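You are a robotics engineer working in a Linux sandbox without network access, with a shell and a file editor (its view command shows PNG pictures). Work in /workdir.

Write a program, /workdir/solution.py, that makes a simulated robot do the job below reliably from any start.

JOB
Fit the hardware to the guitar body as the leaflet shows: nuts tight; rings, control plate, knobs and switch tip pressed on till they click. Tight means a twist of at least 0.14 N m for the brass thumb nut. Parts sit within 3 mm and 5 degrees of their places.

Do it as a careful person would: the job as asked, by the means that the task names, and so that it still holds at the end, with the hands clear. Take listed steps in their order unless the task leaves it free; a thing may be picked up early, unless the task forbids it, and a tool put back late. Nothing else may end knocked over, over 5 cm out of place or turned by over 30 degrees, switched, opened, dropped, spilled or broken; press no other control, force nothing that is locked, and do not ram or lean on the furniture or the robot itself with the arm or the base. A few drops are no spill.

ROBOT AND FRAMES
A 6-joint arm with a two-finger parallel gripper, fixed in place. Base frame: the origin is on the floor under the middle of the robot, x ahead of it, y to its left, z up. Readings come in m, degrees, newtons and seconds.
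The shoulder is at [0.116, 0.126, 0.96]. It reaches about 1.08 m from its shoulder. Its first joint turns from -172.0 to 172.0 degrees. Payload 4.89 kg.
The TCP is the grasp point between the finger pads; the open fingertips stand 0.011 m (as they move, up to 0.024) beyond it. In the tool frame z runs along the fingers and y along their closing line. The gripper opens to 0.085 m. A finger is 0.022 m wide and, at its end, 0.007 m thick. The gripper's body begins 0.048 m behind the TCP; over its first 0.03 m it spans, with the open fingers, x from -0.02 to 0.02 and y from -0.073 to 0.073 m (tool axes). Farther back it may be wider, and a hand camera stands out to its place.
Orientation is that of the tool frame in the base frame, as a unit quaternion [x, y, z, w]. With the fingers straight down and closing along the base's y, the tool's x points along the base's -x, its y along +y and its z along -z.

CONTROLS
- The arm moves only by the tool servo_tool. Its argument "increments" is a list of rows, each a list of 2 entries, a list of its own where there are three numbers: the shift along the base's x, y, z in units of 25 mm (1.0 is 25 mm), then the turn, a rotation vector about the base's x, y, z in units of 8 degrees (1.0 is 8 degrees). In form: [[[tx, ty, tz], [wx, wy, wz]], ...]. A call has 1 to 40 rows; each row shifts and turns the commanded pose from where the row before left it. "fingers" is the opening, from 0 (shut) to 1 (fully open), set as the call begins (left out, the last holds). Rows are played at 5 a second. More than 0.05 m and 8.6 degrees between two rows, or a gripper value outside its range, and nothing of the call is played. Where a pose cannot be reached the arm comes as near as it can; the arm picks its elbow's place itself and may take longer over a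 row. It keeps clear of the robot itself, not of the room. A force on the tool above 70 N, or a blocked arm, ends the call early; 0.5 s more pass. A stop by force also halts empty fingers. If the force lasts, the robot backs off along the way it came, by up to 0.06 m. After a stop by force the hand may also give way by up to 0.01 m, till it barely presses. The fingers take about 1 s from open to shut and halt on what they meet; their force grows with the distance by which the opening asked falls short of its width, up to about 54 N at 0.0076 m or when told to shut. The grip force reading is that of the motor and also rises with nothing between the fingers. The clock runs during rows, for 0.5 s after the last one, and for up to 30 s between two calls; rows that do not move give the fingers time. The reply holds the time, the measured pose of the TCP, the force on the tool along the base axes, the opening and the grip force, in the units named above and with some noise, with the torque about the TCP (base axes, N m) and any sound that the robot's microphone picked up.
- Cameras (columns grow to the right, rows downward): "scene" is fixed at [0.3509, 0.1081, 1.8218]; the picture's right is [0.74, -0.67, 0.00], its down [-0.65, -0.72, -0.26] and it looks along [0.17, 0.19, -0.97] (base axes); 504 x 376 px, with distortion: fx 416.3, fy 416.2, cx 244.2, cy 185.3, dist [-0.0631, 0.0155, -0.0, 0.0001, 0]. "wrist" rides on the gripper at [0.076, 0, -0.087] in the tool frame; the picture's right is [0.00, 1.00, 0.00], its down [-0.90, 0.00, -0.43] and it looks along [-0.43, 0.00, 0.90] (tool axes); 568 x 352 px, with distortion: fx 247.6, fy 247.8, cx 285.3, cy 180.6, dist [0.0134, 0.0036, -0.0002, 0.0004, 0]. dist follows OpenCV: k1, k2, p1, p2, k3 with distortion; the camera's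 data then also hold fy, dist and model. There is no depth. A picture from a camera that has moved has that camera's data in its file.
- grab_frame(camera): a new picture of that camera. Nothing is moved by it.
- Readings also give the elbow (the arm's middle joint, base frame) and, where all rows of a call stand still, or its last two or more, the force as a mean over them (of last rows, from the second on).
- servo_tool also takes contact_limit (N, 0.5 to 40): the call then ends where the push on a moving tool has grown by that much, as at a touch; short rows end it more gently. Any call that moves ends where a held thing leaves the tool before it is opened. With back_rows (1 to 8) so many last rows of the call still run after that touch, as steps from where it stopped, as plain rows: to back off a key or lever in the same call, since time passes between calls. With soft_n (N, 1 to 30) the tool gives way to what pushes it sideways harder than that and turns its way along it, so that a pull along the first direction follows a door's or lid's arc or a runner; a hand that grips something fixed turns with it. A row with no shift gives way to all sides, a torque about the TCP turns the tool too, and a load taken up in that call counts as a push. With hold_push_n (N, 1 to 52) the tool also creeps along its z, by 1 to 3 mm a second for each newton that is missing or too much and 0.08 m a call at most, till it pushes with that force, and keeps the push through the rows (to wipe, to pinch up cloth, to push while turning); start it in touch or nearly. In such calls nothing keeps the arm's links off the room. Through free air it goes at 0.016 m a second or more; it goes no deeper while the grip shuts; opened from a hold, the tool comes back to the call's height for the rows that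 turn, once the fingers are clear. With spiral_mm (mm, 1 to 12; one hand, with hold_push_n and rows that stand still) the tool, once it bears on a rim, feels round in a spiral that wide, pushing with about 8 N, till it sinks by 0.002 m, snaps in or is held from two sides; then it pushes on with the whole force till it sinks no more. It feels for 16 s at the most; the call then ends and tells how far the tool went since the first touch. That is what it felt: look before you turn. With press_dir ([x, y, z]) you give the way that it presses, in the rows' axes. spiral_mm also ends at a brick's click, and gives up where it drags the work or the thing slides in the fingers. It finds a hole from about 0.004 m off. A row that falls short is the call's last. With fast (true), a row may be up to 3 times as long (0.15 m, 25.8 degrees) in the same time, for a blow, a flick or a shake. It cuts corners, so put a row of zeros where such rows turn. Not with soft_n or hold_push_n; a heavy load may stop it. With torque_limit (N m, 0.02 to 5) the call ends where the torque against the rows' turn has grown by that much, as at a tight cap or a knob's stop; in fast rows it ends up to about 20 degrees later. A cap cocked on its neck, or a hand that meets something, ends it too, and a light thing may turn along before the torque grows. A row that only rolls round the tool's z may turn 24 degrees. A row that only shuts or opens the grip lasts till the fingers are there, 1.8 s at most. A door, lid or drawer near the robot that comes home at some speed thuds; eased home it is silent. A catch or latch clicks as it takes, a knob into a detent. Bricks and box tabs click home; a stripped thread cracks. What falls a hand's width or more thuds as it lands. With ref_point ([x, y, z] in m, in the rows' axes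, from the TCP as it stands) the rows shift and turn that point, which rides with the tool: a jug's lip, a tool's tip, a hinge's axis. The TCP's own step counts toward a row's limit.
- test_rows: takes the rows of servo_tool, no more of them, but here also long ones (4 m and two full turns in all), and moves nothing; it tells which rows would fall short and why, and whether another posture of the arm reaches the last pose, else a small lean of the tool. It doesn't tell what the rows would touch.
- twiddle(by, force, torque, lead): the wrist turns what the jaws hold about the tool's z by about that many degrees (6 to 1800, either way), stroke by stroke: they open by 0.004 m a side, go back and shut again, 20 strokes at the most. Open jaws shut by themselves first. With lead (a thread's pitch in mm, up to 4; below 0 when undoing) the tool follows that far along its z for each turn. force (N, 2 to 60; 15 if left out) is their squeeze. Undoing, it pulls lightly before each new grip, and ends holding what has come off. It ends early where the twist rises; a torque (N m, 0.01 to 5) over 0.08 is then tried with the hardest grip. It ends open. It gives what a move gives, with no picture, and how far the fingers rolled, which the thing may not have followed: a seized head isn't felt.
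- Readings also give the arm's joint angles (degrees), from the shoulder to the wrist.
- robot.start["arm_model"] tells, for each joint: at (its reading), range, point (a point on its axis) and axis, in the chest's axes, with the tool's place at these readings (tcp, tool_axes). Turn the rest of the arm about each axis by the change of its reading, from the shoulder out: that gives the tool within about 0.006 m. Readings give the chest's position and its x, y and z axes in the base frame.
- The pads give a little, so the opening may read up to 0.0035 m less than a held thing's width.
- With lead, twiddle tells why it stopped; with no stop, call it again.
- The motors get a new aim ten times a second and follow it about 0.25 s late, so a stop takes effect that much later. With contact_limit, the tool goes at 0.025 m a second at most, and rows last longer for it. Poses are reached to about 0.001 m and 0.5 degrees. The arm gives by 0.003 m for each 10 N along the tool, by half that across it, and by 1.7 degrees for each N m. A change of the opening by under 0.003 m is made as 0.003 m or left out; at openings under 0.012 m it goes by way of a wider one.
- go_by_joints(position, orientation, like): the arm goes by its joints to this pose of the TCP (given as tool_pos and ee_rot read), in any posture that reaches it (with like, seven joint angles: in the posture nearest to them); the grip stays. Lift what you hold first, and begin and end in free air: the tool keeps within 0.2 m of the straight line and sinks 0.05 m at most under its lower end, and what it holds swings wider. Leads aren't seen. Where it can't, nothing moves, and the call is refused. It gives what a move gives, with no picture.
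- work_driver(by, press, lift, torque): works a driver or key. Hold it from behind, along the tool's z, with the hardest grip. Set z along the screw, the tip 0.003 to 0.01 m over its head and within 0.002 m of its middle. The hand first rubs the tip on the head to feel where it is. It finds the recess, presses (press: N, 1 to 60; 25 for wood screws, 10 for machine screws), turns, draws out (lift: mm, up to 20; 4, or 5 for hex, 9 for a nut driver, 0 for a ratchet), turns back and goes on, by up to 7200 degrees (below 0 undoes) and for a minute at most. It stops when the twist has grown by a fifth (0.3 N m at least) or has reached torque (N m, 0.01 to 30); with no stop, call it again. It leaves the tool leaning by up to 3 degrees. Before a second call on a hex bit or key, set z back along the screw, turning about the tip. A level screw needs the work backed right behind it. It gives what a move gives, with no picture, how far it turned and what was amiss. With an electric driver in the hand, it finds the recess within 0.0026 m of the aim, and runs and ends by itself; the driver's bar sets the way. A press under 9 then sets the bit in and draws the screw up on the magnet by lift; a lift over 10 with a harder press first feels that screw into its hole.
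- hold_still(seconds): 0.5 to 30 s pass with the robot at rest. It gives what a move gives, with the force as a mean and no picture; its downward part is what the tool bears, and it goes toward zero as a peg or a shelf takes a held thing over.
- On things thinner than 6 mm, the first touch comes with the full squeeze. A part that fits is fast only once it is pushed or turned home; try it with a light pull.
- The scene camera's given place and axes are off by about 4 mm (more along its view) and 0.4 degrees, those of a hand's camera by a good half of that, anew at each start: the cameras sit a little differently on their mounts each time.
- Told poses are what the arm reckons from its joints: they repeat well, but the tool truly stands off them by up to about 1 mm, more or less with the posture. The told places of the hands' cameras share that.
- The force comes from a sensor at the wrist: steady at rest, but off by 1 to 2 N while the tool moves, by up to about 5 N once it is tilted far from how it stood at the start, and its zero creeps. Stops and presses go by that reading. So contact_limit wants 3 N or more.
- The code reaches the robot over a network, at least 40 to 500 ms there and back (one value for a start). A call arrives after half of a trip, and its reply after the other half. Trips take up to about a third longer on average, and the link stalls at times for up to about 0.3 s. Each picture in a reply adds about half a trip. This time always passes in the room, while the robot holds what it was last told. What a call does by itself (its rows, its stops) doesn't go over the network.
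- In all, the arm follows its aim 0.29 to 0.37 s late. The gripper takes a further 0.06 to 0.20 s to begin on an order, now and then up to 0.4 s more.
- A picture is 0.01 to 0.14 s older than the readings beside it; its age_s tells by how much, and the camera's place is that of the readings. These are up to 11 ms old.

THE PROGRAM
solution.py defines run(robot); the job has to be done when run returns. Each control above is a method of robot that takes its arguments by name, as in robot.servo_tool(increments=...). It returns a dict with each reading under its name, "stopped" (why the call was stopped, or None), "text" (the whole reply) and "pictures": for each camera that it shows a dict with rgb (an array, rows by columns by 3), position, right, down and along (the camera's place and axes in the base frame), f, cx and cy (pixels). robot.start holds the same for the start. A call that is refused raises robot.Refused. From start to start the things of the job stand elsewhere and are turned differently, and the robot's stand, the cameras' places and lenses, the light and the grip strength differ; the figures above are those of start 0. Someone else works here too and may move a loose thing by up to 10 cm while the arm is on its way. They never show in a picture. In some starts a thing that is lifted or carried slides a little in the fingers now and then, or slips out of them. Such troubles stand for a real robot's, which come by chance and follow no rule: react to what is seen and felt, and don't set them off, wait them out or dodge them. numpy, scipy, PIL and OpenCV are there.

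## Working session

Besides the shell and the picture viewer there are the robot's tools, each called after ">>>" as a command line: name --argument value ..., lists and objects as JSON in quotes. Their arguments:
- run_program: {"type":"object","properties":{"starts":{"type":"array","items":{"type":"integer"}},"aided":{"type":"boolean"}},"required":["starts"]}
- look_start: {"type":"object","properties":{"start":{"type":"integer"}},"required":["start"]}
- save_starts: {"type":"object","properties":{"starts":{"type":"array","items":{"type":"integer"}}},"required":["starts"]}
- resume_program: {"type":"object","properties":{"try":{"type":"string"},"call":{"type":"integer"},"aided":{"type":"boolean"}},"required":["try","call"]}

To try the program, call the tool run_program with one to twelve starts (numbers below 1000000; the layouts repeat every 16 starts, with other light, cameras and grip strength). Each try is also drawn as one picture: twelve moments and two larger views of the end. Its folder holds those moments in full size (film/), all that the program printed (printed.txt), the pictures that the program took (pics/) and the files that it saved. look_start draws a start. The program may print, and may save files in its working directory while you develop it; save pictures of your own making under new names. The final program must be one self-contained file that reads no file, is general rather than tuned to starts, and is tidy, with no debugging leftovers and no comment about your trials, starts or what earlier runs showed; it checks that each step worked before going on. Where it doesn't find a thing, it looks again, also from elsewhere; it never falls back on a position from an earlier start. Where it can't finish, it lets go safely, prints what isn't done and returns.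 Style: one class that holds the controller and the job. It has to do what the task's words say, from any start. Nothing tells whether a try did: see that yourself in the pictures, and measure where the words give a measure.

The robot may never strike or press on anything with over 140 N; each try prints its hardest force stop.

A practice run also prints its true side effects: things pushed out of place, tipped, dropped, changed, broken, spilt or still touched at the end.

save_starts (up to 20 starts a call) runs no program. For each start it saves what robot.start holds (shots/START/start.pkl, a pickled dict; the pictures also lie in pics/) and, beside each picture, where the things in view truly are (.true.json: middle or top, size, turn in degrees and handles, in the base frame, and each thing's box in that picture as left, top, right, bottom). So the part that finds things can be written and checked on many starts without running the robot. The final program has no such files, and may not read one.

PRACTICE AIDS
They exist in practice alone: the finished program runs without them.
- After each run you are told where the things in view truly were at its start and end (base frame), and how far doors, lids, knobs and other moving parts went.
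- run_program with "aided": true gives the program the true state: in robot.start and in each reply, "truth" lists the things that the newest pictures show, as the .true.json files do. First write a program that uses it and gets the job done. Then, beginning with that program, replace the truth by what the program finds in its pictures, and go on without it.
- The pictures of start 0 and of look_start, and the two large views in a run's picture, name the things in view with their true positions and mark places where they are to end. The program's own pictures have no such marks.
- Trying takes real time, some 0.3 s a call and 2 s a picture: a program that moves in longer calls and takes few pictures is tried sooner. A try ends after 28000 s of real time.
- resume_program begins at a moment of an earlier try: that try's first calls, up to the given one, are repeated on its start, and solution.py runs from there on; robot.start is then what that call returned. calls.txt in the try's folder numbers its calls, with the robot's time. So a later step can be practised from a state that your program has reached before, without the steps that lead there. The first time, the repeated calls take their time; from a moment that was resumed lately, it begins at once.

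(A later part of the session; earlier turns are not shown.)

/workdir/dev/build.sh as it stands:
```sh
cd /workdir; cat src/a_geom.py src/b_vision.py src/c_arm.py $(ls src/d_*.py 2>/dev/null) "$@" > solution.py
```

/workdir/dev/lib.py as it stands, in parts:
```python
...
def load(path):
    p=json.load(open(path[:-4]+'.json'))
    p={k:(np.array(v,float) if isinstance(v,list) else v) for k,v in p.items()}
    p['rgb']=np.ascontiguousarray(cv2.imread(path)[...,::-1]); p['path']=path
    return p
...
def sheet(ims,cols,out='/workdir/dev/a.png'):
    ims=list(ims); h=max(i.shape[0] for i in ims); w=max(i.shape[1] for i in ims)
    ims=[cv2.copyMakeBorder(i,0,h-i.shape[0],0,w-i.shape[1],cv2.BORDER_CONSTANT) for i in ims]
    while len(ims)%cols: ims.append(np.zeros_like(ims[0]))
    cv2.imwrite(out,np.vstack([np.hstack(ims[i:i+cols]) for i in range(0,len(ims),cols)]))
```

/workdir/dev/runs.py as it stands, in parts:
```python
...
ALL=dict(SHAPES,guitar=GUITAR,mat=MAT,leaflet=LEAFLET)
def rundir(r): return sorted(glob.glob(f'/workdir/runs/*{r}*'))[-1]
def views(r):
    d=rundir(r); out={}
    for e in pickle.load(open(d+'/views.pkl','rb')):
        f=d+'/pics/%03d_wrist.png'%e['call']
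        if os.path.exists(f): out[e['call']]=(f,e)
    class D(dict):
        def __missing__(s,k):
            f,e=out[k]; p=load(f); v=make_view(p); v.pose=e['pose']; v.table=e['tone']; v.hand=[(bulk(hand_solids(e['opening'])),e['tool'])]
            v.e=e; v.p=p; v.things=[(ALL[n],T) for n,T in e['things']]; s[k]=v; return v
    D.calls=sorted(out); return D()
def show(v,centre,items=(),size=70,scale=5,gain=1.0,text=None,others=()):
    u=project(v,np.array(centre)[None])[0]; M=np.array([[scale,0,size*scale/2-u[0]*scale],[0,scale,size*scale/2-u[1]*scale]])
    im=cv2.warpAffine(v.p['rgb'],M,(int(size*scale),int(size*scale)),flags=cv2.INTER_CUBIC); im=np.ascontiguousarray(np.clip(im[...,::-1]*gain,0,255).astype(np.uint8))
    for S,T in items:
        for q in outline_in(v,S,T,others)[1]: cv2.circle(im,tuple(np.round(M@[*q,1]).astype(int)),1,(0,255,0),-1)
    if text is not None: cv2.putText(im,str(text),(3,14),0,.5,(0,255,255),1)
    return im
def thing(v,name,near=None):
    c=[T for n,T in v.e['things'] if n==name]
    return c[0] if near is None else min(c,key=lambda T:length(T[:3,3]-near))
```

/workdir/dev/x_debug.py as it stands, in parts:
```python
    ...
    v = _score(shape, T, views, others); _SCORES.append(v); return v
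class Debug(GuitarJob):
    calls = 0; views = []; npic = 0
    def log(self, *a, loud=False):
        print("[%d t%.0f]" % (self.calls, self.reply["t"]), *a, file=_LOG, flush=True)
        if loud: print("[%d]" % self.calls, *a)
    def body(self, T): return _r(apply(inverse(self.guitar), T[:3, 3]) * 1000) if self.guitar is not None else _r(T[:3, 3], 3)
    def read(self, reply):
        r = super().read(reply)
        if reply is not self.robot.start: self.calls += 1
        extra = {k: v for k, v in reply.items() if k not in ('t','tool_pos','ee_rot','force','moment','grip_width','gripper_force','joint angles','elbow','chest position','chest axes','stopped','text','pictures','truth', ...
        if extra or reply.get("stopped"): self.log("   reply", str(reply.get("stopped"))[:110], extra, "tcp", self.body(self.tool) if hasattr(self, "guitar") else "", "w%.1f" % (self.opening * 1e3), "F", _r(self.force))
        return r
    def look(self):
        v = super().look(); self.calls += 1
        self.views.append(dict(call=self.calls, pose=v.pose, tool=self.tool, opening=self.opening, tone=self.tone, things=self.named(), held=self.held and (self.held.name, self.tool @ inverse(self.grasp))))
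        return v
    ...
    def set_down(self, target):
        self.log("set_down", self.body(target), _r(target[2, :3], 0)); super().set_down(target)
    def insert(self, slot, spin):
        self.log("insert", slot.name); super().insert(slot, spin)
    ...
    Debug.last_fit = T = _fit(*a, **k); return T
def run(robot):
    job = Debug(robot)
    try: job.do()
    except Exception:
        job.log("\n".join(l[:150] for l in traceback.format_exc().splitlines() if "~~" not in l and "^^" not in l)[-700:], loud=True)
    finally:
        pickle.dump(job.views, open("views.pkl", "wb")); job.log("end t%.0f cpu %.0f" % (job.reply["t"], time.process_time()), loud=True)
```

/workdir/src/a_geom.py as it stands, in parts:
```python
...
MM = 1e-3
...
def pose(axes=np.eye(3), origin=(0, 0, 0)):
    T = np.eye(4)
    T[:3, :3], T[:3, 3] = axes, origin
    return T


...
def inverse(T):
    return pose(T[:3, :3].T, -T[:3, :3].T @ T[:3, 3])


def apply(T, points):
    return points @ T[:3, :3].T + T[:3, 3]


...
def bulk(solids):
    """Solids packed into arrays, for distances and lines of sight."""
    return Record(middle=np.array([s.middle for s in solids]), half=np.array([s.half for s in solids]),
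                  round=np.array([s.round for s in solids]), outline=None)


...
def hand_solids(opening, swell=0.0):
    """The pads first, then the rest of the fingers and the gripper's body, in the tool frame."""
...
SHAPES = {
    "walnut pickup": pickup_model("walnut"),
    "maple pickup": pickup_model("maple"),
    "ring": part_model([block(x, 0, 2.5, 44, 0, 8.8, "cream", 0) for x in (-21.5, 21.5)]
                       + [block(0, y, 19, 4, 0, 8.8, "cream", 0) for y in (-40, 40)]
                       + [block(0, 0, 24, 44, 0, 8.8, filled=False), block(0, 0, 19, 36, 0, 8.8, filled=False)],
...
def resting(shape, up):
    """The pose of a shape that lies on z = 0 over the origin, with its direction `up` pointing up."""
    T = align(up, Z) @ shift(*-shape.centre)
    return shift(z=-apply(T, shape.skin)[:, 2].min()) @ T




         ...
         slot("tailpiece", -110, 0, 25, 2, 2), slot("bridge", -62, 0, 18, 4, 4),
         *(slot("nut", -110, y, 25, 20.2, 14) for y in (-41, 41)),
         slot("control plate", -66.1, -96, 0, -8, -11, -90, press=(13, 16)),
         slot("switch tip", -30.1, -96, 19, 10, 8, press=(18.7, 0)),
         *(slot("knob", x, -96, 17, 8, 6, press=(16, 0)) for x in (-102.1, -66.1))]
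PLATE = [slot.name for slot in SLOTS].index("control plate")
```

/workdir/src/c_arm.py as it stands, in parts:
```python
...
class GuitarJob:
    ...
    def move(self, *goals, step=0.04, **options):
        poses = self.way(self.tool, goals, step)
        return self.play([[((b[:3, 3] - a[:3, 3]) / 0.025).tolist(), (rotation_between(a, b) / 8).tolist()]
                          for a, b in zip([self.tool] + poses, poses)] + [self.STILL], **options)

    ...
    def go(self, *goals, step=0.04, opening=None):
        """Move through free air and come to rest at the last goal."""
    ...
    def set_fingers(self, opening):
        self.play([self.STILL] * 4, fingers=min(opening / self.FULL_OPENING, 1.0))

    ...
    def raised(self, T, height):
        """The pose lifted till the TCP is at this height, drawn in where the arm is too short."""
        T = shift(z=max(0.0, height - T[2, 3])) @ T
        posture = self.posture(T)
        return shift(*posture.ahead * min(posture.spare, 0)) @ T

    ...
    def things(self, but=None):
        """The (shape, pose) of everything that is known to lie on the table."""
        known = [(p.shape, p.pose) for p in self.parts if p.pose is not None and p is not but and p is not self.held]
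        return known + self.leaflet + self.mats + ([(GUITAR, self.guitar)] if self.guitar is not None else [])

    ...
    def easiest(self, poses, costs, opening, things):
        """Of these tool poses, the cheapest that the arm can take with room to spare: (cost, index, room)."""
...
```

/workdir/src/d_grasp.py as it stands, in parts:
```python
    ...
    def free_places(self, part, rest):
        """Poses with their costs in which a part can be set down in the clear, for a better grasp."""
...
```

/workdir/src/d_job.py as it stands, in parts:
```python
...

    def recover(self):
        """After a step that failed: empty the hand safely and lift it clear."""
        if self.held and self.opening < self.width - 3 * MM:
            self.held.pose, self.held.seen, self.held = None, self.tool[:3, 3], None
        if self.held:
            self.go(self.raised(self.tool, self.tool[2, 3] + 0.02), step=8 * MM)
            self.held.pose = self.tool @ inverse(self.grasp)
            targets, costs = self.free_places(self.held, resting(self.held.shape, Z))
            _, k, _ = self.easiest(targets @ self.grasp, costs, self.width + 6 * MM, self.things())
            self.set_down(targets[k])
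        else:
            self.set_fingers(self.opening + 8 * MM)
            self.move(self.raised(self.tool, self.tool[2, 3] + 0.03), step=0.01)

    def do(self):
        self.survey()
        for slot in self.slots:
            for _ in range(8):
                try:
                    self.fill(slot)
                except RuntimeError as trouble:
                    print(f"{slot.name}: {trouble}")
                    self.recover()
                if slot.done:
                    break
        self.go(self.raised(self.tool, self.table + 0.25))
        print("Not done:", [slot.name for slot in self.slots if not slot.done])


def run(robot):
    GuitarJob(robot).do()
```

View /workdir/start0/pics/000_scene.png

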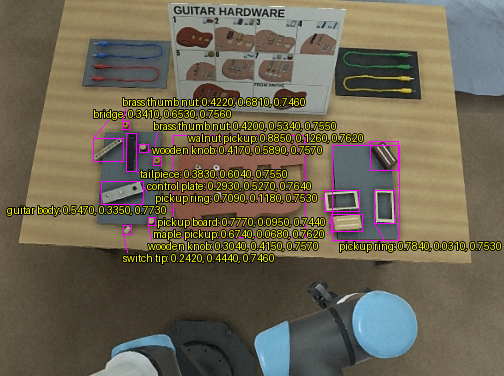

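```bash
cd /workdir; python - <<'E'
import re
p='dev/x_debug.py'; s=open(p).read()
s=s.replace('''        v = super().look(); self.calls += 1
        self.views.append(dict(call=self.calls,''','''        v = super().look(); self.calls += 1
        self.views.append(dict(call=self.calls, jpg=cv2.imencode(".jpg", _RAW[0], [cv2.IMWRITE_JPEG_QUALITY, 97, cv2.IMWRITE_JPEG_SAMPLING_FACTOR, cv2.IMWRITE_JPEG_SAMPLING_FACTOR_444])[1], cam=(v.told, v.focal, v.middle, v.lens), why=[f.name for f in traceback.extract_stack()[-5:-1]],''')
s=s.replace('''class Debug(GuitarJob):''','''_RAW = [None]; _make_view = make_view
def make_view(p):
    _RAW[0] = np.ascontiguousarray(p["rgb"]); return _make_view(p)
class Debug(GuitarJob):''')
open(p,'w').write(s)
p='dev/runs.py'; s=open(p).read()
a=s.index('def views(r):'); b=s.index('def show(')
s=s[:a]+'''def views(r):
    d=rundir(r); out={e['call']:e for e in pickle.load(open(d+'/views.pkl','rb'))}
    class D(dict):
        def __missing__(s,k):
            e=out[k]; told,f,m,lens=e['cam']
            p=dict(rgb=cv2.imdecode(e['jpg'],1),right=told[:3,0],down=told[:3,1],along=told[:3,2],position=told[:3,3],f=f[0],fy=f[1],cx=m[0],cy=m[1],dist=lens)
            v=make_view(p); v.pose=e['pose']; v.table=e['tone']; v.hand=[(bulk(hand_solids(e['opening'])),e['tool'])]
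            v.e=e; v.p=p; v.things=[(ALL[n],T) for n,T in e['things'] if T is not None]; s[k]=v; return v
    D.calls=sorted(out); D.info=out; return D()
'''+s[b:]
open(p,'w').write(s)
p='src/a_geom.py'; s=open(p).read()
s=s.replace('slot("nut", -110, y, 25, 20.2, 14)','slot("nut", -110, y, 25, 19.8, 14)').replace('-96, 0, -8, -11, -90','-96, 0, -9, -11, -90').replace('-96, 19, 10, 8, press','-96, 19, 10.5, 5, press').replace('-96, 17, 8, 6, press','-96, 16.5, 6.7, 5, press')
open(p,'w').write(s)
p='src/d_job.py'; s=open(p).read()
a=s.index('    def recover(self):'); b=s.index('def run(robot):')
s=s[:a]+'''    def recover(self):
        """After a step that failed: empty the hand safely and lift it clear."""
        part = self.held
        if part and self.opening < self.width - 3 * MM:
            part.pose, part.seen, self.held = None, self.tool[:3, 3], None
        if not self.held:
            self.set_fingers(self.opening + 8 * MM)
            self.move(self.raised(self.tool, self.tool[2, 3] + 0.03), step=0.01)
            return
        self.go(self.raised(self.tool, self.tool[2, 3] + 0.02), step=8 * MM)
        part.pose = self.tool @ inverse(self.grasp)
        for up in sorted((Z, X, -X, Y, -Y, -Z), key=lambda up: -up @ (part.pose[2, :3] + 0.8 * Z)):
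            targets, costs = self.free_places(part, resting(part.shape, up))
            k = self.easiest(targets @ self.grasp, costs, self.width + 6 * MM, self.things())[1] if len(costs) else None
            if k is not None:
                return self.set_down(targets[k])
        raise RuntimeError(f"no place to put the {part.name} down")

    def attempt(self, step, *arguments):
        """Run a step; tells whether it went without trouble."""
        try:
            step(*arguments)
            return True
        except (RuntimeError, self.robot.Refused) as trouble:
            print(f"Trouble: {trouble}")
            return False

    def do(self):
        if any(self.attempt(self.survey) for _ in range(2)):
            for slot in self.slots:
                for _ in range(10):
                    if not slot.done and not self.attempt(self.fill, slot):
                        any(self.attempt(self.recover) for _ in range(3))
        self.attempt(self.go, self.raised(self.tool, self.table + 0.25))
        print("Not done:", [slot.name for slot in self.slots if not slot.done])


'''+s[b:]
open(p,'w').write(s)
E
bash dev/build.sh dev/x_debug.py; (cd /tmp; python -c "import sys; sys.path.insert(0,'/workdir'); import solution")
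```

```text
(no output)
```

>>> run_program --starts '[0,2,4,6]'

```text
start 0: the program ran to its end; ended at 1797 s after 718 calls; force stops 1, the hardest at 70 N; side effects: none; picture: runs/015_start0/film.png
truly, at the start (base frame, m): guitar body middle [0.547, 0.335, 0.773], turned -37.0 degrees; maple pickup middle [0.674, 0.068, 0.762], turned 53.0 degrees; walnut pickup middle [0.885, 0.126, 0.762], turned -12.0 degrees; bridge middle [0.341, 0.653, 0.756], turned 85.0 degrees; tailpiece middle [0.383, 0.604, 0.755], turned -42.0 degrees; pickup ring middle [0.709, 0.118, 0.753], turned -129.0 degrees; pickup ring middle [0.784, 0.031, 0.753], turned 135.0 degrees; brass thumb nut middle [0.42, 0.534, 0.755], turned -129.0 degrees; brass thumb nut middle [0.422, 0.681, 0.746], turned 112.0 degrees; control plate middle [0.293, 0.527, 0.764], turned -25.0 degrees; wooden knob middle [0.417, 0.589, 0.757], turned 48.0 degrees; wooden knob middle [0.304, 0.415, 0.757], turned 32.0 degrees; switch tip middle [0.242, 0.444, 0.746], turned -76.0 degrees; pickup board middle [0.777, 0.095, 0.744], turned -42.0 degrees
truly, at the end (base frame, m): guitar body middle [0.545, 0.333, 0.773], turned -38.0 degrees; maple pickup middle [0.597, 0.295, 0.781], turned -38.0 degrees; walnut pickup middle [0.538, 0.341, 0.781], turned -38.0 degrees; bridge middle [0.497, 0.372, 0.791], turned 142.0 degrees; tailpiece middle [0.459, 0.401, 0.788], turned -37.0 degrees; pickup ring middle [0.538, 0.34, 0.785], turned -38.0 degrees; pickup ring middle [0.597, 0.295, 0.785], turned 142.0 degrees; brass thumb nut middle [0.484, 0.434, 0.8], turned -131.0 degrees; brass thumb nut middle [0.434, 0.369, 0.8], turned 94.0 degrees; control plate middle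 [0.374, 0.377, 0.796], turned -35.0 degrees; wooden knob middle [0.406, 0.32, 0.793], turned 55.0 degrees; switch tip middle [0.262, 0.457, 0.758], turned -157.0 degrees
[284] HUNT nut 0
Trouble: the arm was stopped: stopped in row 16: the held thing left the tool; the commanded pose is now the measured one
[412] HUNT control plate 0
Trouble: no place to look from
[414] HUNT control plate 0
Trouble: no place to look from
[416] HUNT control plate 0
Trouble: no place to look from
[418] HUNT control plate 0
Trouble: no place to look from
[420] HUNT control plate 0
Trouble: no place to look from
[422] HUNT control plate 0
Trouble: no place to look from
Trouble: the fingers met something beside the switch tip
Trouble: the fingers met something beside the switch tip
Trouble: the fingers met something beside the switch tip
Trouble: the fingers met something beside the switch tip
Trouble: the fingers met something beside the switch tip
Trouble: the fingers met something beside the switch tip
Trouble: the fingers met something beside the switch tip
Trouble: the fingers met something beside the switch tip
[575] inspect knob False 0.12 [0.3, -0.4, -2.4, -0.3, -0.1, 0.0]
Trouble: the knob is not in its place
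[581] HUNT knob 1
Trouble: no place to look from
[614] inspect knob False 0.33 [0.1, -3.3, -2.8, -0.5, 0.6, 0.0]
Trouble: the knob is not in its place
[646] inspect knob False 0.35 [-0.4, -2.5, -2.8, -1.2, -0.0, 0.0]
Trouble: the knob is not in its place
[697] HUNT knob 0
Trouble: no place to look from
[699] HUNT knob 0
Trouble: no place to look from
[701] HUNT knob 0
Trouble: no place to look from
[703] HUNT knob 0
Trouble: no place to look from
[705] HUNT knob 0
Trouble: no place to look from
[707] HUNT knob 0
Trouble: no place to look from
[709] HUNT knob 0
Trouble: no place to look from
[711] HUNT knob 0
Trouble: no place to look from
[713] HUNT knob 0
Trouble: no place to look from
[715] HUNT knob 0
Trouble: no place to look from
Not done: ['control plate', 'switch tip', 'knob']
[718] end t1797 cpu 315

start 2: the program ran to its end; ended at 2014 s after 720 calls; force stops 0; side effects: none; picture: runs/015_start2/film.png
truly, at the start (base frame, m): guitar body middle [0.565, 0.473, 0.773], turned -42.0 degrees; maple pickup middle [0.822, 0.35, 0.762], turned -47.0 degrees; walnut pickup middle [0.95, 0.28, 0.757], turned -51.0 degrees; bridge middle [0.356, 0.803, 0.756], turned -112.0 degrees; tailpiece middle [0.395, 0.741, 0.755], turned -45.0 degrees; pickup ring middle [0.736, 0.292, 0.753], turned 95.0 degrees; pickup ring middle [0.815, 0.215, 0.753], turned 131.0 degrees; brass thumb nut middle [0.317, 0.704, 0.755], turned -45.0 degrees; brass thumb nut middle [0.431, 0.876, 0.746], turned -109.0 degrees; control plate middle [0.351, 0.624, 0.764], turned -36.0 degrees; wooden knob middle [0.24, 0.718, 0.748], turned 32.0 degrees; wooden knob middle [0.3, 0.777, 0.748], turned 47.0 degrees; switch tip middle [0.257, 0.622, 0.755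], turned -148.0 degrees; pickup board middle [0.795, 0.27, 0.744], turned -47.0 degrees
truly, at the end (base frame, m): guitar body middle [0.564, 0.472, 0.773], turned -41.0 degrees; maple pickup middle [0.558, 0.48, 0.781], turned -41.0 degrees; walnut pickup middle [0.95, 0.28, 0.757], turned -51.0 degrees; bridge middle [0.519, 0.514, 0.791], turned -42.0 degrees; tailpiece middle [0.483, 0.545, 0.788], turned -41.0 degrees; pickup ring middle [0.558, 0.48, 0.785], turned 139.0 degrees; pickup ring middle [0.613, 0.431, 0.785], turned 139.0 degrees; brass thumb nut middle [0.51, 0.577, 0.8], turned -77.0 degrees; brass thumb nut middle [0.456, 0.515, 0.8], turned -6.0 degrees; control plate middle [0.452, 0.445, 0.784], turned -42.0 degrees; wooden knob middle [0.426, 0.469, 0.793], turned -79.0 degrees; wooden knob middle [0.452, 0.445, 0.793], turned 115.0 degrees; switch tip middle [0.259, 0.629, 0.758], turned 157.0 degrees; hardware board middle [0.346, 0.693, 0.744], turned -45.0 degrees; guitar leaflet middle [0.772, 0.686, 0.873], turned -51.0 degrees
Trouble: the arm was stopped: stopped in row 4: the held thing left the tool; the commanded pose is now the measured one
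[42] HUNT walnut pickup 0
[76] HUNT maple pickup 0
Trouble: no place to look from
[86] HUNT maple pickup 0
Trouble: no place to look from
[96] HUNT maple pickup 0
Trouble: no place to look from
[106] HUNT maple pickup 0
Trouble: no place to look from
[116] HUNT maple pickup 0
Trouble: no place to look from
[126] HUNT maple pickup 0
Trouble: no place to look from
[136] HUNT maple pickup 0
Trouble: no place to look from
[146] HUNT maple pickup 0
Trouble: no place to look from
[156] HUNT maple pickup 0
Trouble: no place to look from
[166] HUNT maple pickup 0
Trouble: no place to look from
Trouble: the arm was stopped: stopped in row 4: the held thing left the tool; the commanded pose is now the measured one
[389] HUNT nut 0
Trouble: the fingers met something beside the switch tip
Trouble: the fingers met something beside the switch tip
Trouble: the fingers met something beside the switch tip
Trouble: the fingers met something beside the switch tip
Trouble: the fingers met something beside the switch tip
Trouble: the fingers met something beside the switch tip
Trouble: the fingers met something beside the switch tip
Trouble: the fingers met something beside the switch tip
Trouble: the fingers met something beside the switch tip
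Not done: ['maple pickup', 'switch tip']
[720] end t2014 cpu 347

start 4: the program ran to its end; ended at 2103 s after 827 calls; force stops 0; side effects: none; picture: runs/015_start4/film.png
truly, at the start (base frame, m): guitar body middle [0.562, 0.471, 0.773], turned -47.0 degrees; maple pickup middle [0.774, 0.301, 0.762], turned -45.0 degrees; walnut pickup middle [0.862, 0.2, 0.76], turned -144.0 degrees; bridge middle [0.284, 0.751, 0.755], turned -12.0 degrees; tailpiece middle [0.359, 0.706, 0.755], turned -45.0 degrees; pickup ring middle [0.664, 0.223, 0.753], turned 27.0 degrees; pickup ring middle [0.787, 0.165, 0.753], turned 47.0 degrees; brass thumb nut middle [0.369, 0.583, 0.749], turned -140.0 degrees; brass thumb nut middle [0.454, 0.757, 0.746], turned 41.0 degrees; control plate middle [0.293, 0.64, 0.764], turned -45.0 degrees; wooden knob middle [0.192, 0.595, 0.757], turned 83.0 degrees; wooden knob middle [0.155, 0.647, 0.749], turned -132.0 degrees; switch tip middle [0.319, 0.534, 0.746], turned 104.0 degrees; pickup board middle [0.75, 0.219, 0.744], turned -45.0 degrees
truly, at the end (base frame, m): guitar body middle [0.56, 0.471, 0.773], turned -47.0 degrees; maple pickup middle [0.606, 0.425, 0.781], turned -47.0 degrees; walnut pickup middle [0.555, 0.479, 0.781], turned 133.0 degrees; bridge middle [0.519, 0.517, 0.791], turned -47.0 degrees; tailpiece middle [0.486, 0.551, 0.788], turned -47.0 degrees; pickup ring middle [0.555, 0.479, 0.785], turned 133.0 degrees; pickup ring middle [0.605, 0.425, 0.785], turned 133.0 degrees; brass thumb nut middle [0.457, 0.524, 0.8], turned -173.0 degrees; brass thumb nut middle [0.516, 0.58, 0.8], turned 11.0 degrees; control plate middle [0.446, 0.454, 0.784], turned -47.0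 degrees; wooden knob middle [0.422, 0.481, 0.793], turned 66.0 degrees; wooden knob middle [0.471, 0.353, 0.748], turned -11.0 degrees; switch tip middle [0.471, 0.428, 0.794], turned 81.0 degrees; pickup board middle [0.75, 0.219, 0.744], turned -45.0 degrees; hardware board middle [0.311, 0.658, 0.744], turned -45.0 degrees; guitar leaflet middle [0.752, 0.655, 0.873], turned -42.0 degrees
[236] inspect bridge False 0.11 [0.0, -0.5, 0.4, -0.2, -1.3, -0.2]
Trouble: the bridge is not in its place
Trouble: the knob is no longer where it was
Trouble: the knob does not go in
Trouble: the fingers met something beside the knob
Trouble: the fingers met something beside the knob
Trouble: the fingers met something beside the knob
Trouble: the fingers met something beside the knob
Not done: ['knob']
[827] end t2103 cpu 172

start 6: the program ran to its end; ended at 3075 s after 1038 calls; force stops 0; side effects: none; picture: runs/015_start6/film.png
truly, at the start (base frame, m): guitar body middle [0.697, 0.406, 0.773], turned -41.0 degrees; maple pickup middle [0.964, 0.274, 0.762], turned 3.0 degrees; walnut pickup middle [1.021, 0.2, 0.762], turned -51.0 degrees; bridge middle [0.412, 0.687, 0.747], turned -68.0 degrees; tailpiece middle [0.536, 0.67, 0.755], turned -45.0 degrees; pickup ring middle [0.869, 0.181, 0.753], turned -51.0 degrees; pickup ring middle [0.947, 0.137, 0.753], turned -75.0 degrees; brass thumb nut middle [0.556, 0.617, 0.755], turned -45.0 degrees; brass thumb nut middle [0.494, 0.79, 0.746], turned -86.0 degrees; control plate middle [0.456, 0.582, 0.764], turned -132.0 degrees; wooden knob middle [0.393, 0.513, 0.748], turned 113.0 degrees; wooden knob middle [0.376, 0.597, 0.757], turned 124.0 degrees; switch tip middle [0.597, 0.635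, 0.755], turned 171.0 degrees; hardware board middle [0.488, 0.622, 0.744], turned -45.0 degrees
truly, at the end (base frame, m): guitar body middle [0.694, 0.406, 0.773], turned -41.0 degrees; maple pickup middle [0.743, 0.364, 0.781], turned 138.0 degrees; walnut pickup middle [0.688, 0.413, 0.781], turned 139.0 degrees; bridge middle [0.659, 0.436, 0.787], turned -38.0 degrees; tailpiece middle [0.612, 0.478, 0.788], turned -41.0 degrees; pickup ring middle [0.688, 0.413, 0.785], turned -41.0 degrees; pickup ring middle [0.743, 0.364, 0.785], turned -41.0 degrees; brass thumb nut middle [0.585, 0.449, 0.8], turned -61.0 degrees; brass thumb nut middle [0.64, 0.51, 0.8], turned -149.0 degrees; control plate middle [0.477, 0.622, 0.76], turned -127.0 degrees; wooden knob middle [0.56, 0.398, 0.782], turned 163.0 degrees; wooden knob middle [0.584, 0.376, 0.782], turned -68.0 degrees; switch tip middle [0.609, 0.355, 0.778], turned 142.0 degrees
ed one
[481] HUNT control plate 0
[489] HUNT control plate 1
[501] HUNT control plate 2
[513] HUNT control plate 3
Trouble: no place to look from
[527] HUNT control plate 0
Trouble: no place to look from
[541] HUNT control plate 0
Trouble: no place to look from
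[555] HUNT control plate 0
Trouble: no place to look from
[569] HUNT control plate 0
Trouble: no place to look from
[583] HUNT control plate 0
Trouble: no place to look from
[597] HUNT control plate 0
Trouble: no place to look from
[611] HUNT control plate 0
Trouble: no place to look from
[625] HUNT control plate 0
Trouble: no place to look from
[665] HUNT switch tip 1
[677] HUNT switch tip 3
[708] inspect switch tip False 0.13 [-0.2, 0.0, -2.3, 2.6, 0.3, 0.0]
Trouble: the switch tip is not in its place
[714] HUNT switch tip 1
Trouble: no place to look from
[716] HUNT switch tip 0
Trouble: no place to look from
[718] HUNT switch tip 0
Trouble: no place to look from
[720] HUNT switch tip 0
Trouble: no place to look from
[722] HUNT switch tip 0
Trouble: no place to look from
[724] HUNT switch tip 0
Trouble: no place to look from
[726] HUNT switch tip 0
Trouble: no place to look from
[728] HUNT switch tip 0
Trouble: no place to look from
[759] inspect knob False 0.05 [-0.0, 1.7, 0.4, 0.2, 0.4, -0.0]
Trouble: the knob is not in its place
[765] HUNT knob 1
Trouble: no place to look from
[802] inspect knob False 0.24 [0.7, 1.7, 2.3, -1.3, -1.5, -0.0]
Trouble: the knob is not in its place
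[830] inspect knob False 0.09 [-1.0, -0.4, -0.4, 0.0, 0.4, 0.0]
Trouble: the knob is not in its place
[884] inspect knob False 0.07 [0.9, -1.0, -0.9, -0.5, -0.4, 0.0]
Trouble: the knob is not in its place
Trouble: the fingers met something beside the knob
[948] inspect knob False 0.07 [1.4, -1.5, -0.2, 0.4, -0.1, 0.0]
Trouble: the knob is not in its place
Trouble: the knob does not go in
[1013] inspect knob False 0.06 [0.8, -1.2, 0.1, -0.0, -0.3, 0.0]
Trouble: the knob is not in its place
[1019] HUNT knob 1
Trouble: no place to look from
[1021] HUNT knob 0
Trouble: no place to look from
[1023] HUNT knob 0
Trouble: no place to look from
[1025] HUNT knob 0
Trouble: no place to look from
[1027] HUNT knob 0
Trouble: no place to look from
[1029] HUNT knob 0
Trouble: no place to look from
[1031] HUNT knob 0
Trouble: no place to look from
[1033] HUNT knob 0
Trouble: no place to look from
[1035] HUNT knob 0
Trouble: no place to look from
Not done: ['bridge', 'control plate', 'switch tip', 'knob', 'knob']
[1038] end t3075 cpu 661
```

```bash
cd /workdir; ls -la runs/015_start0/ | head -12; awk '/fill control plate/{f=1} f' runs/015_start0/log.txt | cut -c1-200 | head -60
```

```text
total 12568
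drwxr-xr-x  4 agent agent     4096 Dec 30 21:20 .
drwxr-xr-x 34 agent agent     4096 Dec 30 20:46 ..
-rw-r--r--  1 agent agent    16667 Jan  1  1970 calls.txt
drwxr-xr-x  2 agent agent     4096 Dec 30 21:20 film
-rw-r--r--  1 agent agent  1342676 Jan  1  1970 film.png
-rw-r--r--  1 agent agent    32148 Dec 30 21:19 log.txt
drwxr-xr-x  2 agent agent    12288 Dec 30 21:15 pics
-rw-r--r--  1 agent agent     1865 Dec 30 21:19 printed.txt
-rw-r--r--  1 agent agent    82998 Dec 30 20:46 solution.py
-rw-r--r--  1 agent agent 11350994 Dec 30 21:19 views.pkl
[336 t902] ==== fill control plate
[340 t910]    cand control plate ['0.75 [0.294, 0.528, 0.764] t0', '0.34 [0.272, 0.538, 0.764] t0']
[340 t910] pick contro [0.294, 0.528, 0.764] t0 c19 w30+12 tilt 0/0 tip [0.0, 0.0, 8.5] 
[343 t918]    lower [-317.5, -2.9, 35.8] -> [-319.5, -3.2, 4.6] free F [-0.0, -0.4, -0.1]
[348 t925]    picked w30.0 scores [0.8, 0.75] moved [0.2, 0.2, 0.0, 0.0, 0.0, -0.3]
[348 t925] set_down [-320.0, -2.0, -31.0] [0.0, 0.0, 1.0]
[350 t930]    inhand [-2.3, 0.0, -0.5] [-0.0, 0.5, 0.3] [0.7, 0.43, 0.27, 0.34, 0.58, 0.19, 0.18] w30.0
[352 t934]    reply stopped in row 8: the force on the tool changed by as much as was asked; the commanded pose now lies on the ro {} tcp [-320.6, -4.7, 2.1] w30.0 F [-0.8, -0.1, 0.5]
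[352 t934]    lower [-94.7, -254.8, -25.0, -0.3, -0.2] -> [-93.8, -255.0, -29.7, -0.2, -0.1] touch F [-0.4, -0.5, 0.4]
[354 t937] staged  cpu 4
[354 t937] ==== fill control plate
[358 t942]    cand control plate ['0.80 [0.293, 0.53, 0.764] t0', '0.37 [0.304, 0.55, 0.764] t0']
[358 t942] pick contro [0.293, 0.53, 0.764] t0 c18 w30+12 tilt 0/0 tip [0.0, 0.0, 8.5] 
[361 t949]    lower [-320.5, -2.6, 36.1] -> [-321.5, -1.6, 3.7] free F [0.4, -0.9, 0.9]
[368 t958]    picked w30.0 scores [0.8, 0.8] moved [0.0, -0.0, 0.0, -0.0, -0.0, 0.0]
[368 t958] set_down [-320.0, -2.0, -31.0] [0.0, 0.0, 1.0]
[370 t960]    inhand [-0.7, 0.0, -0.3] [-0.0, 0.6, 0.2] [0.71, 0.57, 0.5, 0.6, 0.59, 0.19, 0.17] w30.0
[372 t964]    reply stopped in row 7: the force on the tool changed by as much as was asked; the commanded pose now lies on the ro {} tcp [-320.3, -3.3, 2.4] w30.0 F [-0.1, 0.0, 1.0]
[372 t964]    lower [-94.0, -255.5, -24.3, -0.4, -0.1] -> [-93.6, -254.3, -29.6, -0.0, 0.2] touch F [0.3, -0.1, 0.7]
[374 t967] staged  cpu 3
[374 t967] ==== fill control plate
[378 t972]    cand control plate ['0.80 [0.293, 0.53, 0.764] t0', '0.37 [0.305, 0.55, 0.764] t0']
[378 t972] pick contro [0.293, 0.53, 0.764] t0 c18 w30+12 tilt 0/0 tip [0.0, 0.0, 8.5] 
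[381 t980]    lower [-319.7, -2.9, 36.9] -> [-319.7, -1.2, 3.0] free F [0.3, -0.3, 0.5]
[388 t989]    picked w30.0 scores [0.8, 0.8] moved [-0.2, 0.0, 0.0, -0.0, 0.0, 0.0]
[388 t989] set_down [-320.0, -2.0, -31.0] [0.0, 0.0, 1.0]
[390 t991]    inhand [-1.0, 0.0, -0.3] [-0.0, 0.5, 0.3] [0.7, 0.57, 0.3, 0.41, 0.58, 0.18, 0.17] w30.0
[392 t995]    reply stopped in row 10: the force on the tool changed by as much as was asked; the commanded pose now lies on the r {} tcp [-320.5, -2.7, 1.9] w30.0 F [-0.3, 0.3, 1.3]
[392 t995]    lower [-94.3, -254.7, -24.9, 0.1, -0.1] -> [-94.3, -254.7, -30.1, 0.1, -0.1] touch F [0.6, 0.3, 0.8]
[394 t998] staged  cpu 4
[394 t998] ==== fill control plate
[398 t1003]    cand control plate ['0.78 [0.293, 0.53, 0.764] t0', '0.36 [0.285, 0.517, 0.764] t0']
[398 t1003] pick contro [0.293, 0.53, 0.764] t0 c15 w30+12 tilt 0/0 tip [0.0, 0.0, 10.5] shallow
[401 t1010]    lower [-320.3, -2.6, 38.3] -> [-321.0, -1.6, 6.0] free F [0.6, -0.1, -0.6]
[407 t1018]    lower [-319.6, -2.2, 4.6] -> [-320.8, -2.8, 2.4] free F [-0.3, -0.6, -0.5]
[409 t1022]    picked w30.0 scores [0.82, 0.78] moved [0.1, 0.1, 0.0, 0.0, -0.0, 0.0]
[409 t1022] insert control plate
[410 t1025]    reply stopped in row 16: the held thing left the tool; the commanded pose is now the measured one {} tcp [-125.5, -74.6, 70.6] w0.0 F [-0.9, -0.2, 0.3]
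[410 t1025] TROUBLE the arm was stopped: stopped in row 16: the held thing left the tool; the commanded pose is now the measured one
[412 t1029] ==== fill control plate
[412 t1029] HUNT control plate 0
[412 t1029] TROUBLE no place to look from
[414 t1045] ==== fill control plate
[414 t1045] HUNT control plate 0
[414 t1045] TROUBLE no place to look from
[416 t1061] ==== fill control plate
[416 t1061] HUNT control plate 0
[416 t1061] TROUBLE no place to look from
[418 t1076] ==== fill control plate
[418 t1076] HUNT control plate 0
[418 t1076] TROUBLE no place to look from
[420 t1093] ==== fill control plate
[420 t1093] HUNT control plate 0
[420 t1093] TROUBLE no place to look from
[422 t1109] ==== fill control plate
[422 t1109] HUNT control plate 0
[422 t1109] TROUBLE no place to look from
[424 t1125] ==== fill switch tip
[430 t1142]    cand switch tip ['0.53 [0.242, 0.444, 0.746] t89', '0.17 [0.245, 0.445, 0.749] t0']
[430 t1142] pick switch [0.242, 0.444, 0.746] t89 c15 w12+6 tilt 0/0 tip [-3.0, 0.0, 3.3] 
```

```bash
cd /workdir; awk '/fill switch tip/{f=1} f' runs/015_start0/log.txt | cut -c1-190 | grep -v "reply stopped in row.*force on the tool" | head -40; echo; awk '/fill switch tip/{f=1} f' runs/015_start2/log.txt | cut -c1-190 | grep -v "reply stopped in row.*force on the tool" | head -26
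```

```text
[424 t1125] ==== fill switch tip
[430 t1142]    cand switch tip ['0.53 [0.242, 0.444, 0.746] t89', '0.17 [0.245, 0.445, 0.749] t0']
[430 t1142] pick switch [0.242, 0.444, 0.746] t89 c15 w12+6 tilt 0/0 tip [-3.0, 0.0, 3.3] 
[433 t1150]    lower [-311.0, -105.7, 22.4] -> [-312.8, -106.0, -9.8] free F [0.0, -0.9, 0.3]
[440 t1159]    picked w11.5 scores [0.5, 0.53] moved [0.0, 0.1, -0.2, 0.5, 0.0, 0.0]
[440 t1159] set_down [-301.3, -64.7, -25.0] [1.0, 0.0, 0.0]
[442 t1165]    inhand [-1.9, -0.0, -0.4] [0.0, 1.5, 0.0] [0.19, 0.08, 0.04, 0.2, 0.23, 0.19, 0.15] w11.5
[444 t1169]    lower [-272.5, 31.1, -18.5, 74.9, -65.2] -> [-271.6, 31.4, -23.8, 75.0, -65.7] touch F [-0.3, -0.2, 0.4]
[446 t1172] staged  cpu 5
[446 t1172] ==== fill switch tip
[452 t1183]    cand switch tip ['0.48 [0.267, 0.463, 0.755] t89', '0.22 [0.264, 0.459, 0.758] t0']
[452 t1183] pick switch [0.267, 0.463, 0.755] t89 c66 w12+12 tilt 70/20 tip [-6.8, 0.0, 5.0] 
[455 t1195]    lower [-302.8, -53.4, 26.3] -> [-302.8, -54.0, -8.9] free F [-0.5, -2.2, 1.7]
[460 t1202]    picked w11.5 scores [0.43, 0.48] moved [0.0, -0.2, -1.2, 0.0, -0.0, -0.0]
[460 t1202] set_down [-300.0, -78.0, -31.0] [0.0, 0.0, 1.0]
[462 t1206]    inhand [-0.8, -0.2, -0.2] [-0.0, 1.1, 0.0] [0.21, 0.06, 0.04, 0.15, 0.16, 0.13, 0.11] w11.5
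[464 t1210]    lower [-270.9, 18.1, -24.7, 0.1, 0.2] -> [-269.9, 17.9, -28.0, 0.1, 0.2] touch F [-0.8, 0.5, 0.3]
[466 t1213] staged  cpu 4
[466 t1213] ==== fill switch tip
[470 t1219]    cand switch tip ['0.63 [0.262, 0.458, 0.758] t179', '0.33 [0.263, 0.458, 0.758] t0']
[470 t1219] pick switch [0.262, 0.458, 0.758] t179 c47 w12+12 tilt 80/10 tip [-2.9, 0.0, 1.2] 
[473 t1229]    lower [-320.3, -76.9, 27.5] -> [-320.3, -78.2, -1.4] touch F [-0.3, -0.9, -1.4]
[473 t1229]    picked w24.8 scores [0.53, 0.73] moved [-2.4, -0.5, -0.0, -0.0, -0.0, 0.0]
[473 t1229] TROUBLE the fingers met something beside the switch tip
[475 t1233] ==== fill switch tip
[479 t1241]    cand switch tip ['0.58 [0.262, 0.458, 0.758] t179', '0.28 [0.263, 0.458, 0.758] t0']
[479 t1241] pick switch [0.262, 0.458, 0.758] t179 c47 w12+12 tilt 80/10 tip [-2.9, 0.0, 1.2] 
[482 t1250]    lower [-320.7, -74.2, 27.4] -> [-319.8, -73.7, -1.8] touch F [-0.7, -0.8, -1.7]
[482 t1250]    picked w24.8 scores [0.58, 0.68] moved [-2.3, -0.8, -0.0, 0.0, -0.0, 0.0]
[482 t1250] TROUBLE the fingers met something beside the switch tip
[484 t1254] ==== fill switch tip
[488 t1261]    cand switch tip ['0.59 [0.262, 0.458, 0.758] t179', '0.31 [0.263, 0.458, 0.758] t0']
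[488 t1261] pick switch [0.262, 0.458, 0.758] t179 c47 w12+12 tilt 80/10 tip [-2.9, 0.0, 1.2] 
[491 t1272]    lower [-320.0, -75.1, 27.2] -> [-320.2, -76.1, -1.9] touch F [-1.3, -0.6, -1.4]
[491 t1272]    picked w24.5 scores [0.53, 0.69] moved [-2.5, -0.6, -0.0, -0.0, -0.0, 0.0]
[491 t1272] TROUBLE the fingers met something beside the switch tip
[493 t1275] ==== fill switch tip
[497 t1283]    cand switch tip ['0.62 [0.262, 0.458, 0.758] t179', '0.28 [0.263, 0.458, 0.758] t0']
[497 t1283] pick switch [0.262, 0.458, 0.758] t179 c47 w12+12 tilt 80/10 tip [-2.9, 0.0, 1.2] 
[500 t1293]    lower [-319.2, -73.7, 28.8] -> [-319.8, -72.9, -1.7] touch F [-0.3, -0.8, -1.3]

[539 t1588] ==== fill switch tip
[545 t1601]    cand switch tip ['0.49 [0.253, 0.621, 0.754] t90', '0.18 [0.257, 0.624, 0.758] t0']
[545 t1601] pick switch [0.253, 0.621, 0.754] t90 c60 w12+12 tilt 15/75 tip [2.3, 0.0, 12.8] 
[548 t1609]    lower [-333.3, -104.4, 30.7] -> [-333.1, -105.4, -0.8] free F [0.0, -0.6, -0.8]
[552 t1615]    picked w11.5 scores [0.61, 0.49] moved [-0.0, 0.0, 0.2, 0.4, -0.0, -0.0]
[552 t1615] set_down [-332.0, -86.0, -31.0] [0.0, 0.0, 1.0]
[554 t1621]    inhand [-0.6, -0.5, -0.0] [-0.0, 1.3, -0.0] [0.31, 0.3, 0.1, 0.13, 0.23, 0.12, 0.26] w11.5
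[556 t1625]    lower [-303.4, 11.0, -25.3, -0.2, -0.0] -> [-303.6, 10.9, -27.9, -0.2, -0.0] touch F [-0.4, 0.0, 1.6]
[558 t1628] staged snap cpu 4
[558 t1628] ==== fill switch tip
[562 t1638]    cand switch tip ['0.61 [0.258, 0.629, 0.758] t179', '0.28 [0.259, 0.629, 0.758] t0']
[562 t1638] pick switch [0.258, 0.629, 0.758] t179 c48 w12+12 tilt 80/10 tip [-2.9, 0.0, 1.2] 
[565 t1650]    lower [-353.7, -89.7, 26.9] -> [-354.1, -88.2, -3.0] touch F [-1.7, 0.1, 1.4]
[565 t1650]    picked w24.8 scores [0.72, 0.71] moved [-2.1, -0.1, -0.0, -0.0, -0.0, 0.0]
[565 t1650] TROUBLE the fingers met something beside the switch tip
[567 t1653] ==== fill switch tip
[571 t1665]    cand switch tip ['0.56 [0.258, 0.629, 0.758] t179', '0.27 [0.259, 0.629, 0.758] t0']
[571 t1665] pick switch [0.258, 0.629, 0.758] t179 c48 w12+12 tilt 80/10 tip [-2.9, 0.0, 1.2] 
[574 t1675]    lower [-354.2, -87.0, 27.0] -> [-354.2, -86.1, -2.5] touch F [-0.3, -0.5, 0.5]
[574 t1675]    picked w24.5 scores [0.78, 0.66] moved [-1.7, -0.4, -0.0, 0.0, -0.0, 0.0]
[574 t1675] TROUBLE the fingers met something beside the switch tip
[576 t1679] ==== fill switch tip
[580 t1689]    cand switch tip ['0.56 [0.258, 0.629, 0.758] t179', '0.29 [0.259, 0.629, 0.758] t0']
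[580 t1689] pick switch [0.258, 0.629, 0.758] t179 c48 w12+12 tilt 80/10 tip [-2.9, 0.0, 1.2] 
[583 t1700]    lower [-353.9, -87.6, 26.7] -> [-353.8, -85.9, -2.1] touch F [0.1, -0.1, 0.9]
[583 t1700]    picked w24.5 scores [0.82, 0.66] moved [-2.1, 0.1, -0.0, -0.0, -0.0, 0.0]
```

```bash
cd /workdir; grep -n "^\[47[0-3] " runs/015_start0/log.txt | cut -c1-260; ls runs/015_start0/film; cat > dev/t1.py <<'E'
from runs import *
import sys
ims=[]
for r,calls in (('015_start0',(426,428,430,432,442,448,450,452,462,468,470,472)),('015_start2',(541,543,545,547,554,560,562,564)),):
    V=views(r)
    for c in calls:
        if c not in V.calls: print('no',c); continue
        v=V[c]; T=v.e['held'][1] if v.e['held'] else thing(v,'switch tip')
        ims.append(show(v,apply(T,SHAPES['switch tip'].centre),size=50,scale=5,text=f'{c}',gain=1.0))
sheet(ims,7)
E
cd dev; python t1.py
```

```text
233:[470 t1219]    cand switch tip ['0.63 [0.262, 0.458, 0.758] t179', '0.33 [0.263, 0.458, 0.758] t0']
234:[470 t1219] pick switch [0.262, 0.458, 0.758] t179 c47 w12+12 tilt 80/10 tip [-2.9, 0.0, 1.2] 
235:[473 t1229]    reply stopped in row 8: the force on the tool changed by as much as was asked; the commanded pose now lies on the ro {} tcp [-320.3, -78.2, -1.4] w24.8 F [0.2, -0.7, -1.0]
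236:[473 t1229]    lower [-320.3, -76.9, 27.5] -> [-320.3, -78.2, -1.4] touch F [-0.3, -0.9, -1.4]
237:[473 t1229]    picked w24.8 scores [0.53, 0.73] moved [-2.4, -0.5, -0.0, -0.0, -0.0, 0.0]
238:[473 t1229] TROUBLE the fingers met something beside the switch tip
00_0s.png
01_76s.png
02_106s.png
03_161s.png
04_248s.png
05_352s.png
06_437s.png
07_709s.png
08_1091s.png
09_1427s.png
10_1584s.png
11_1797s.png
```

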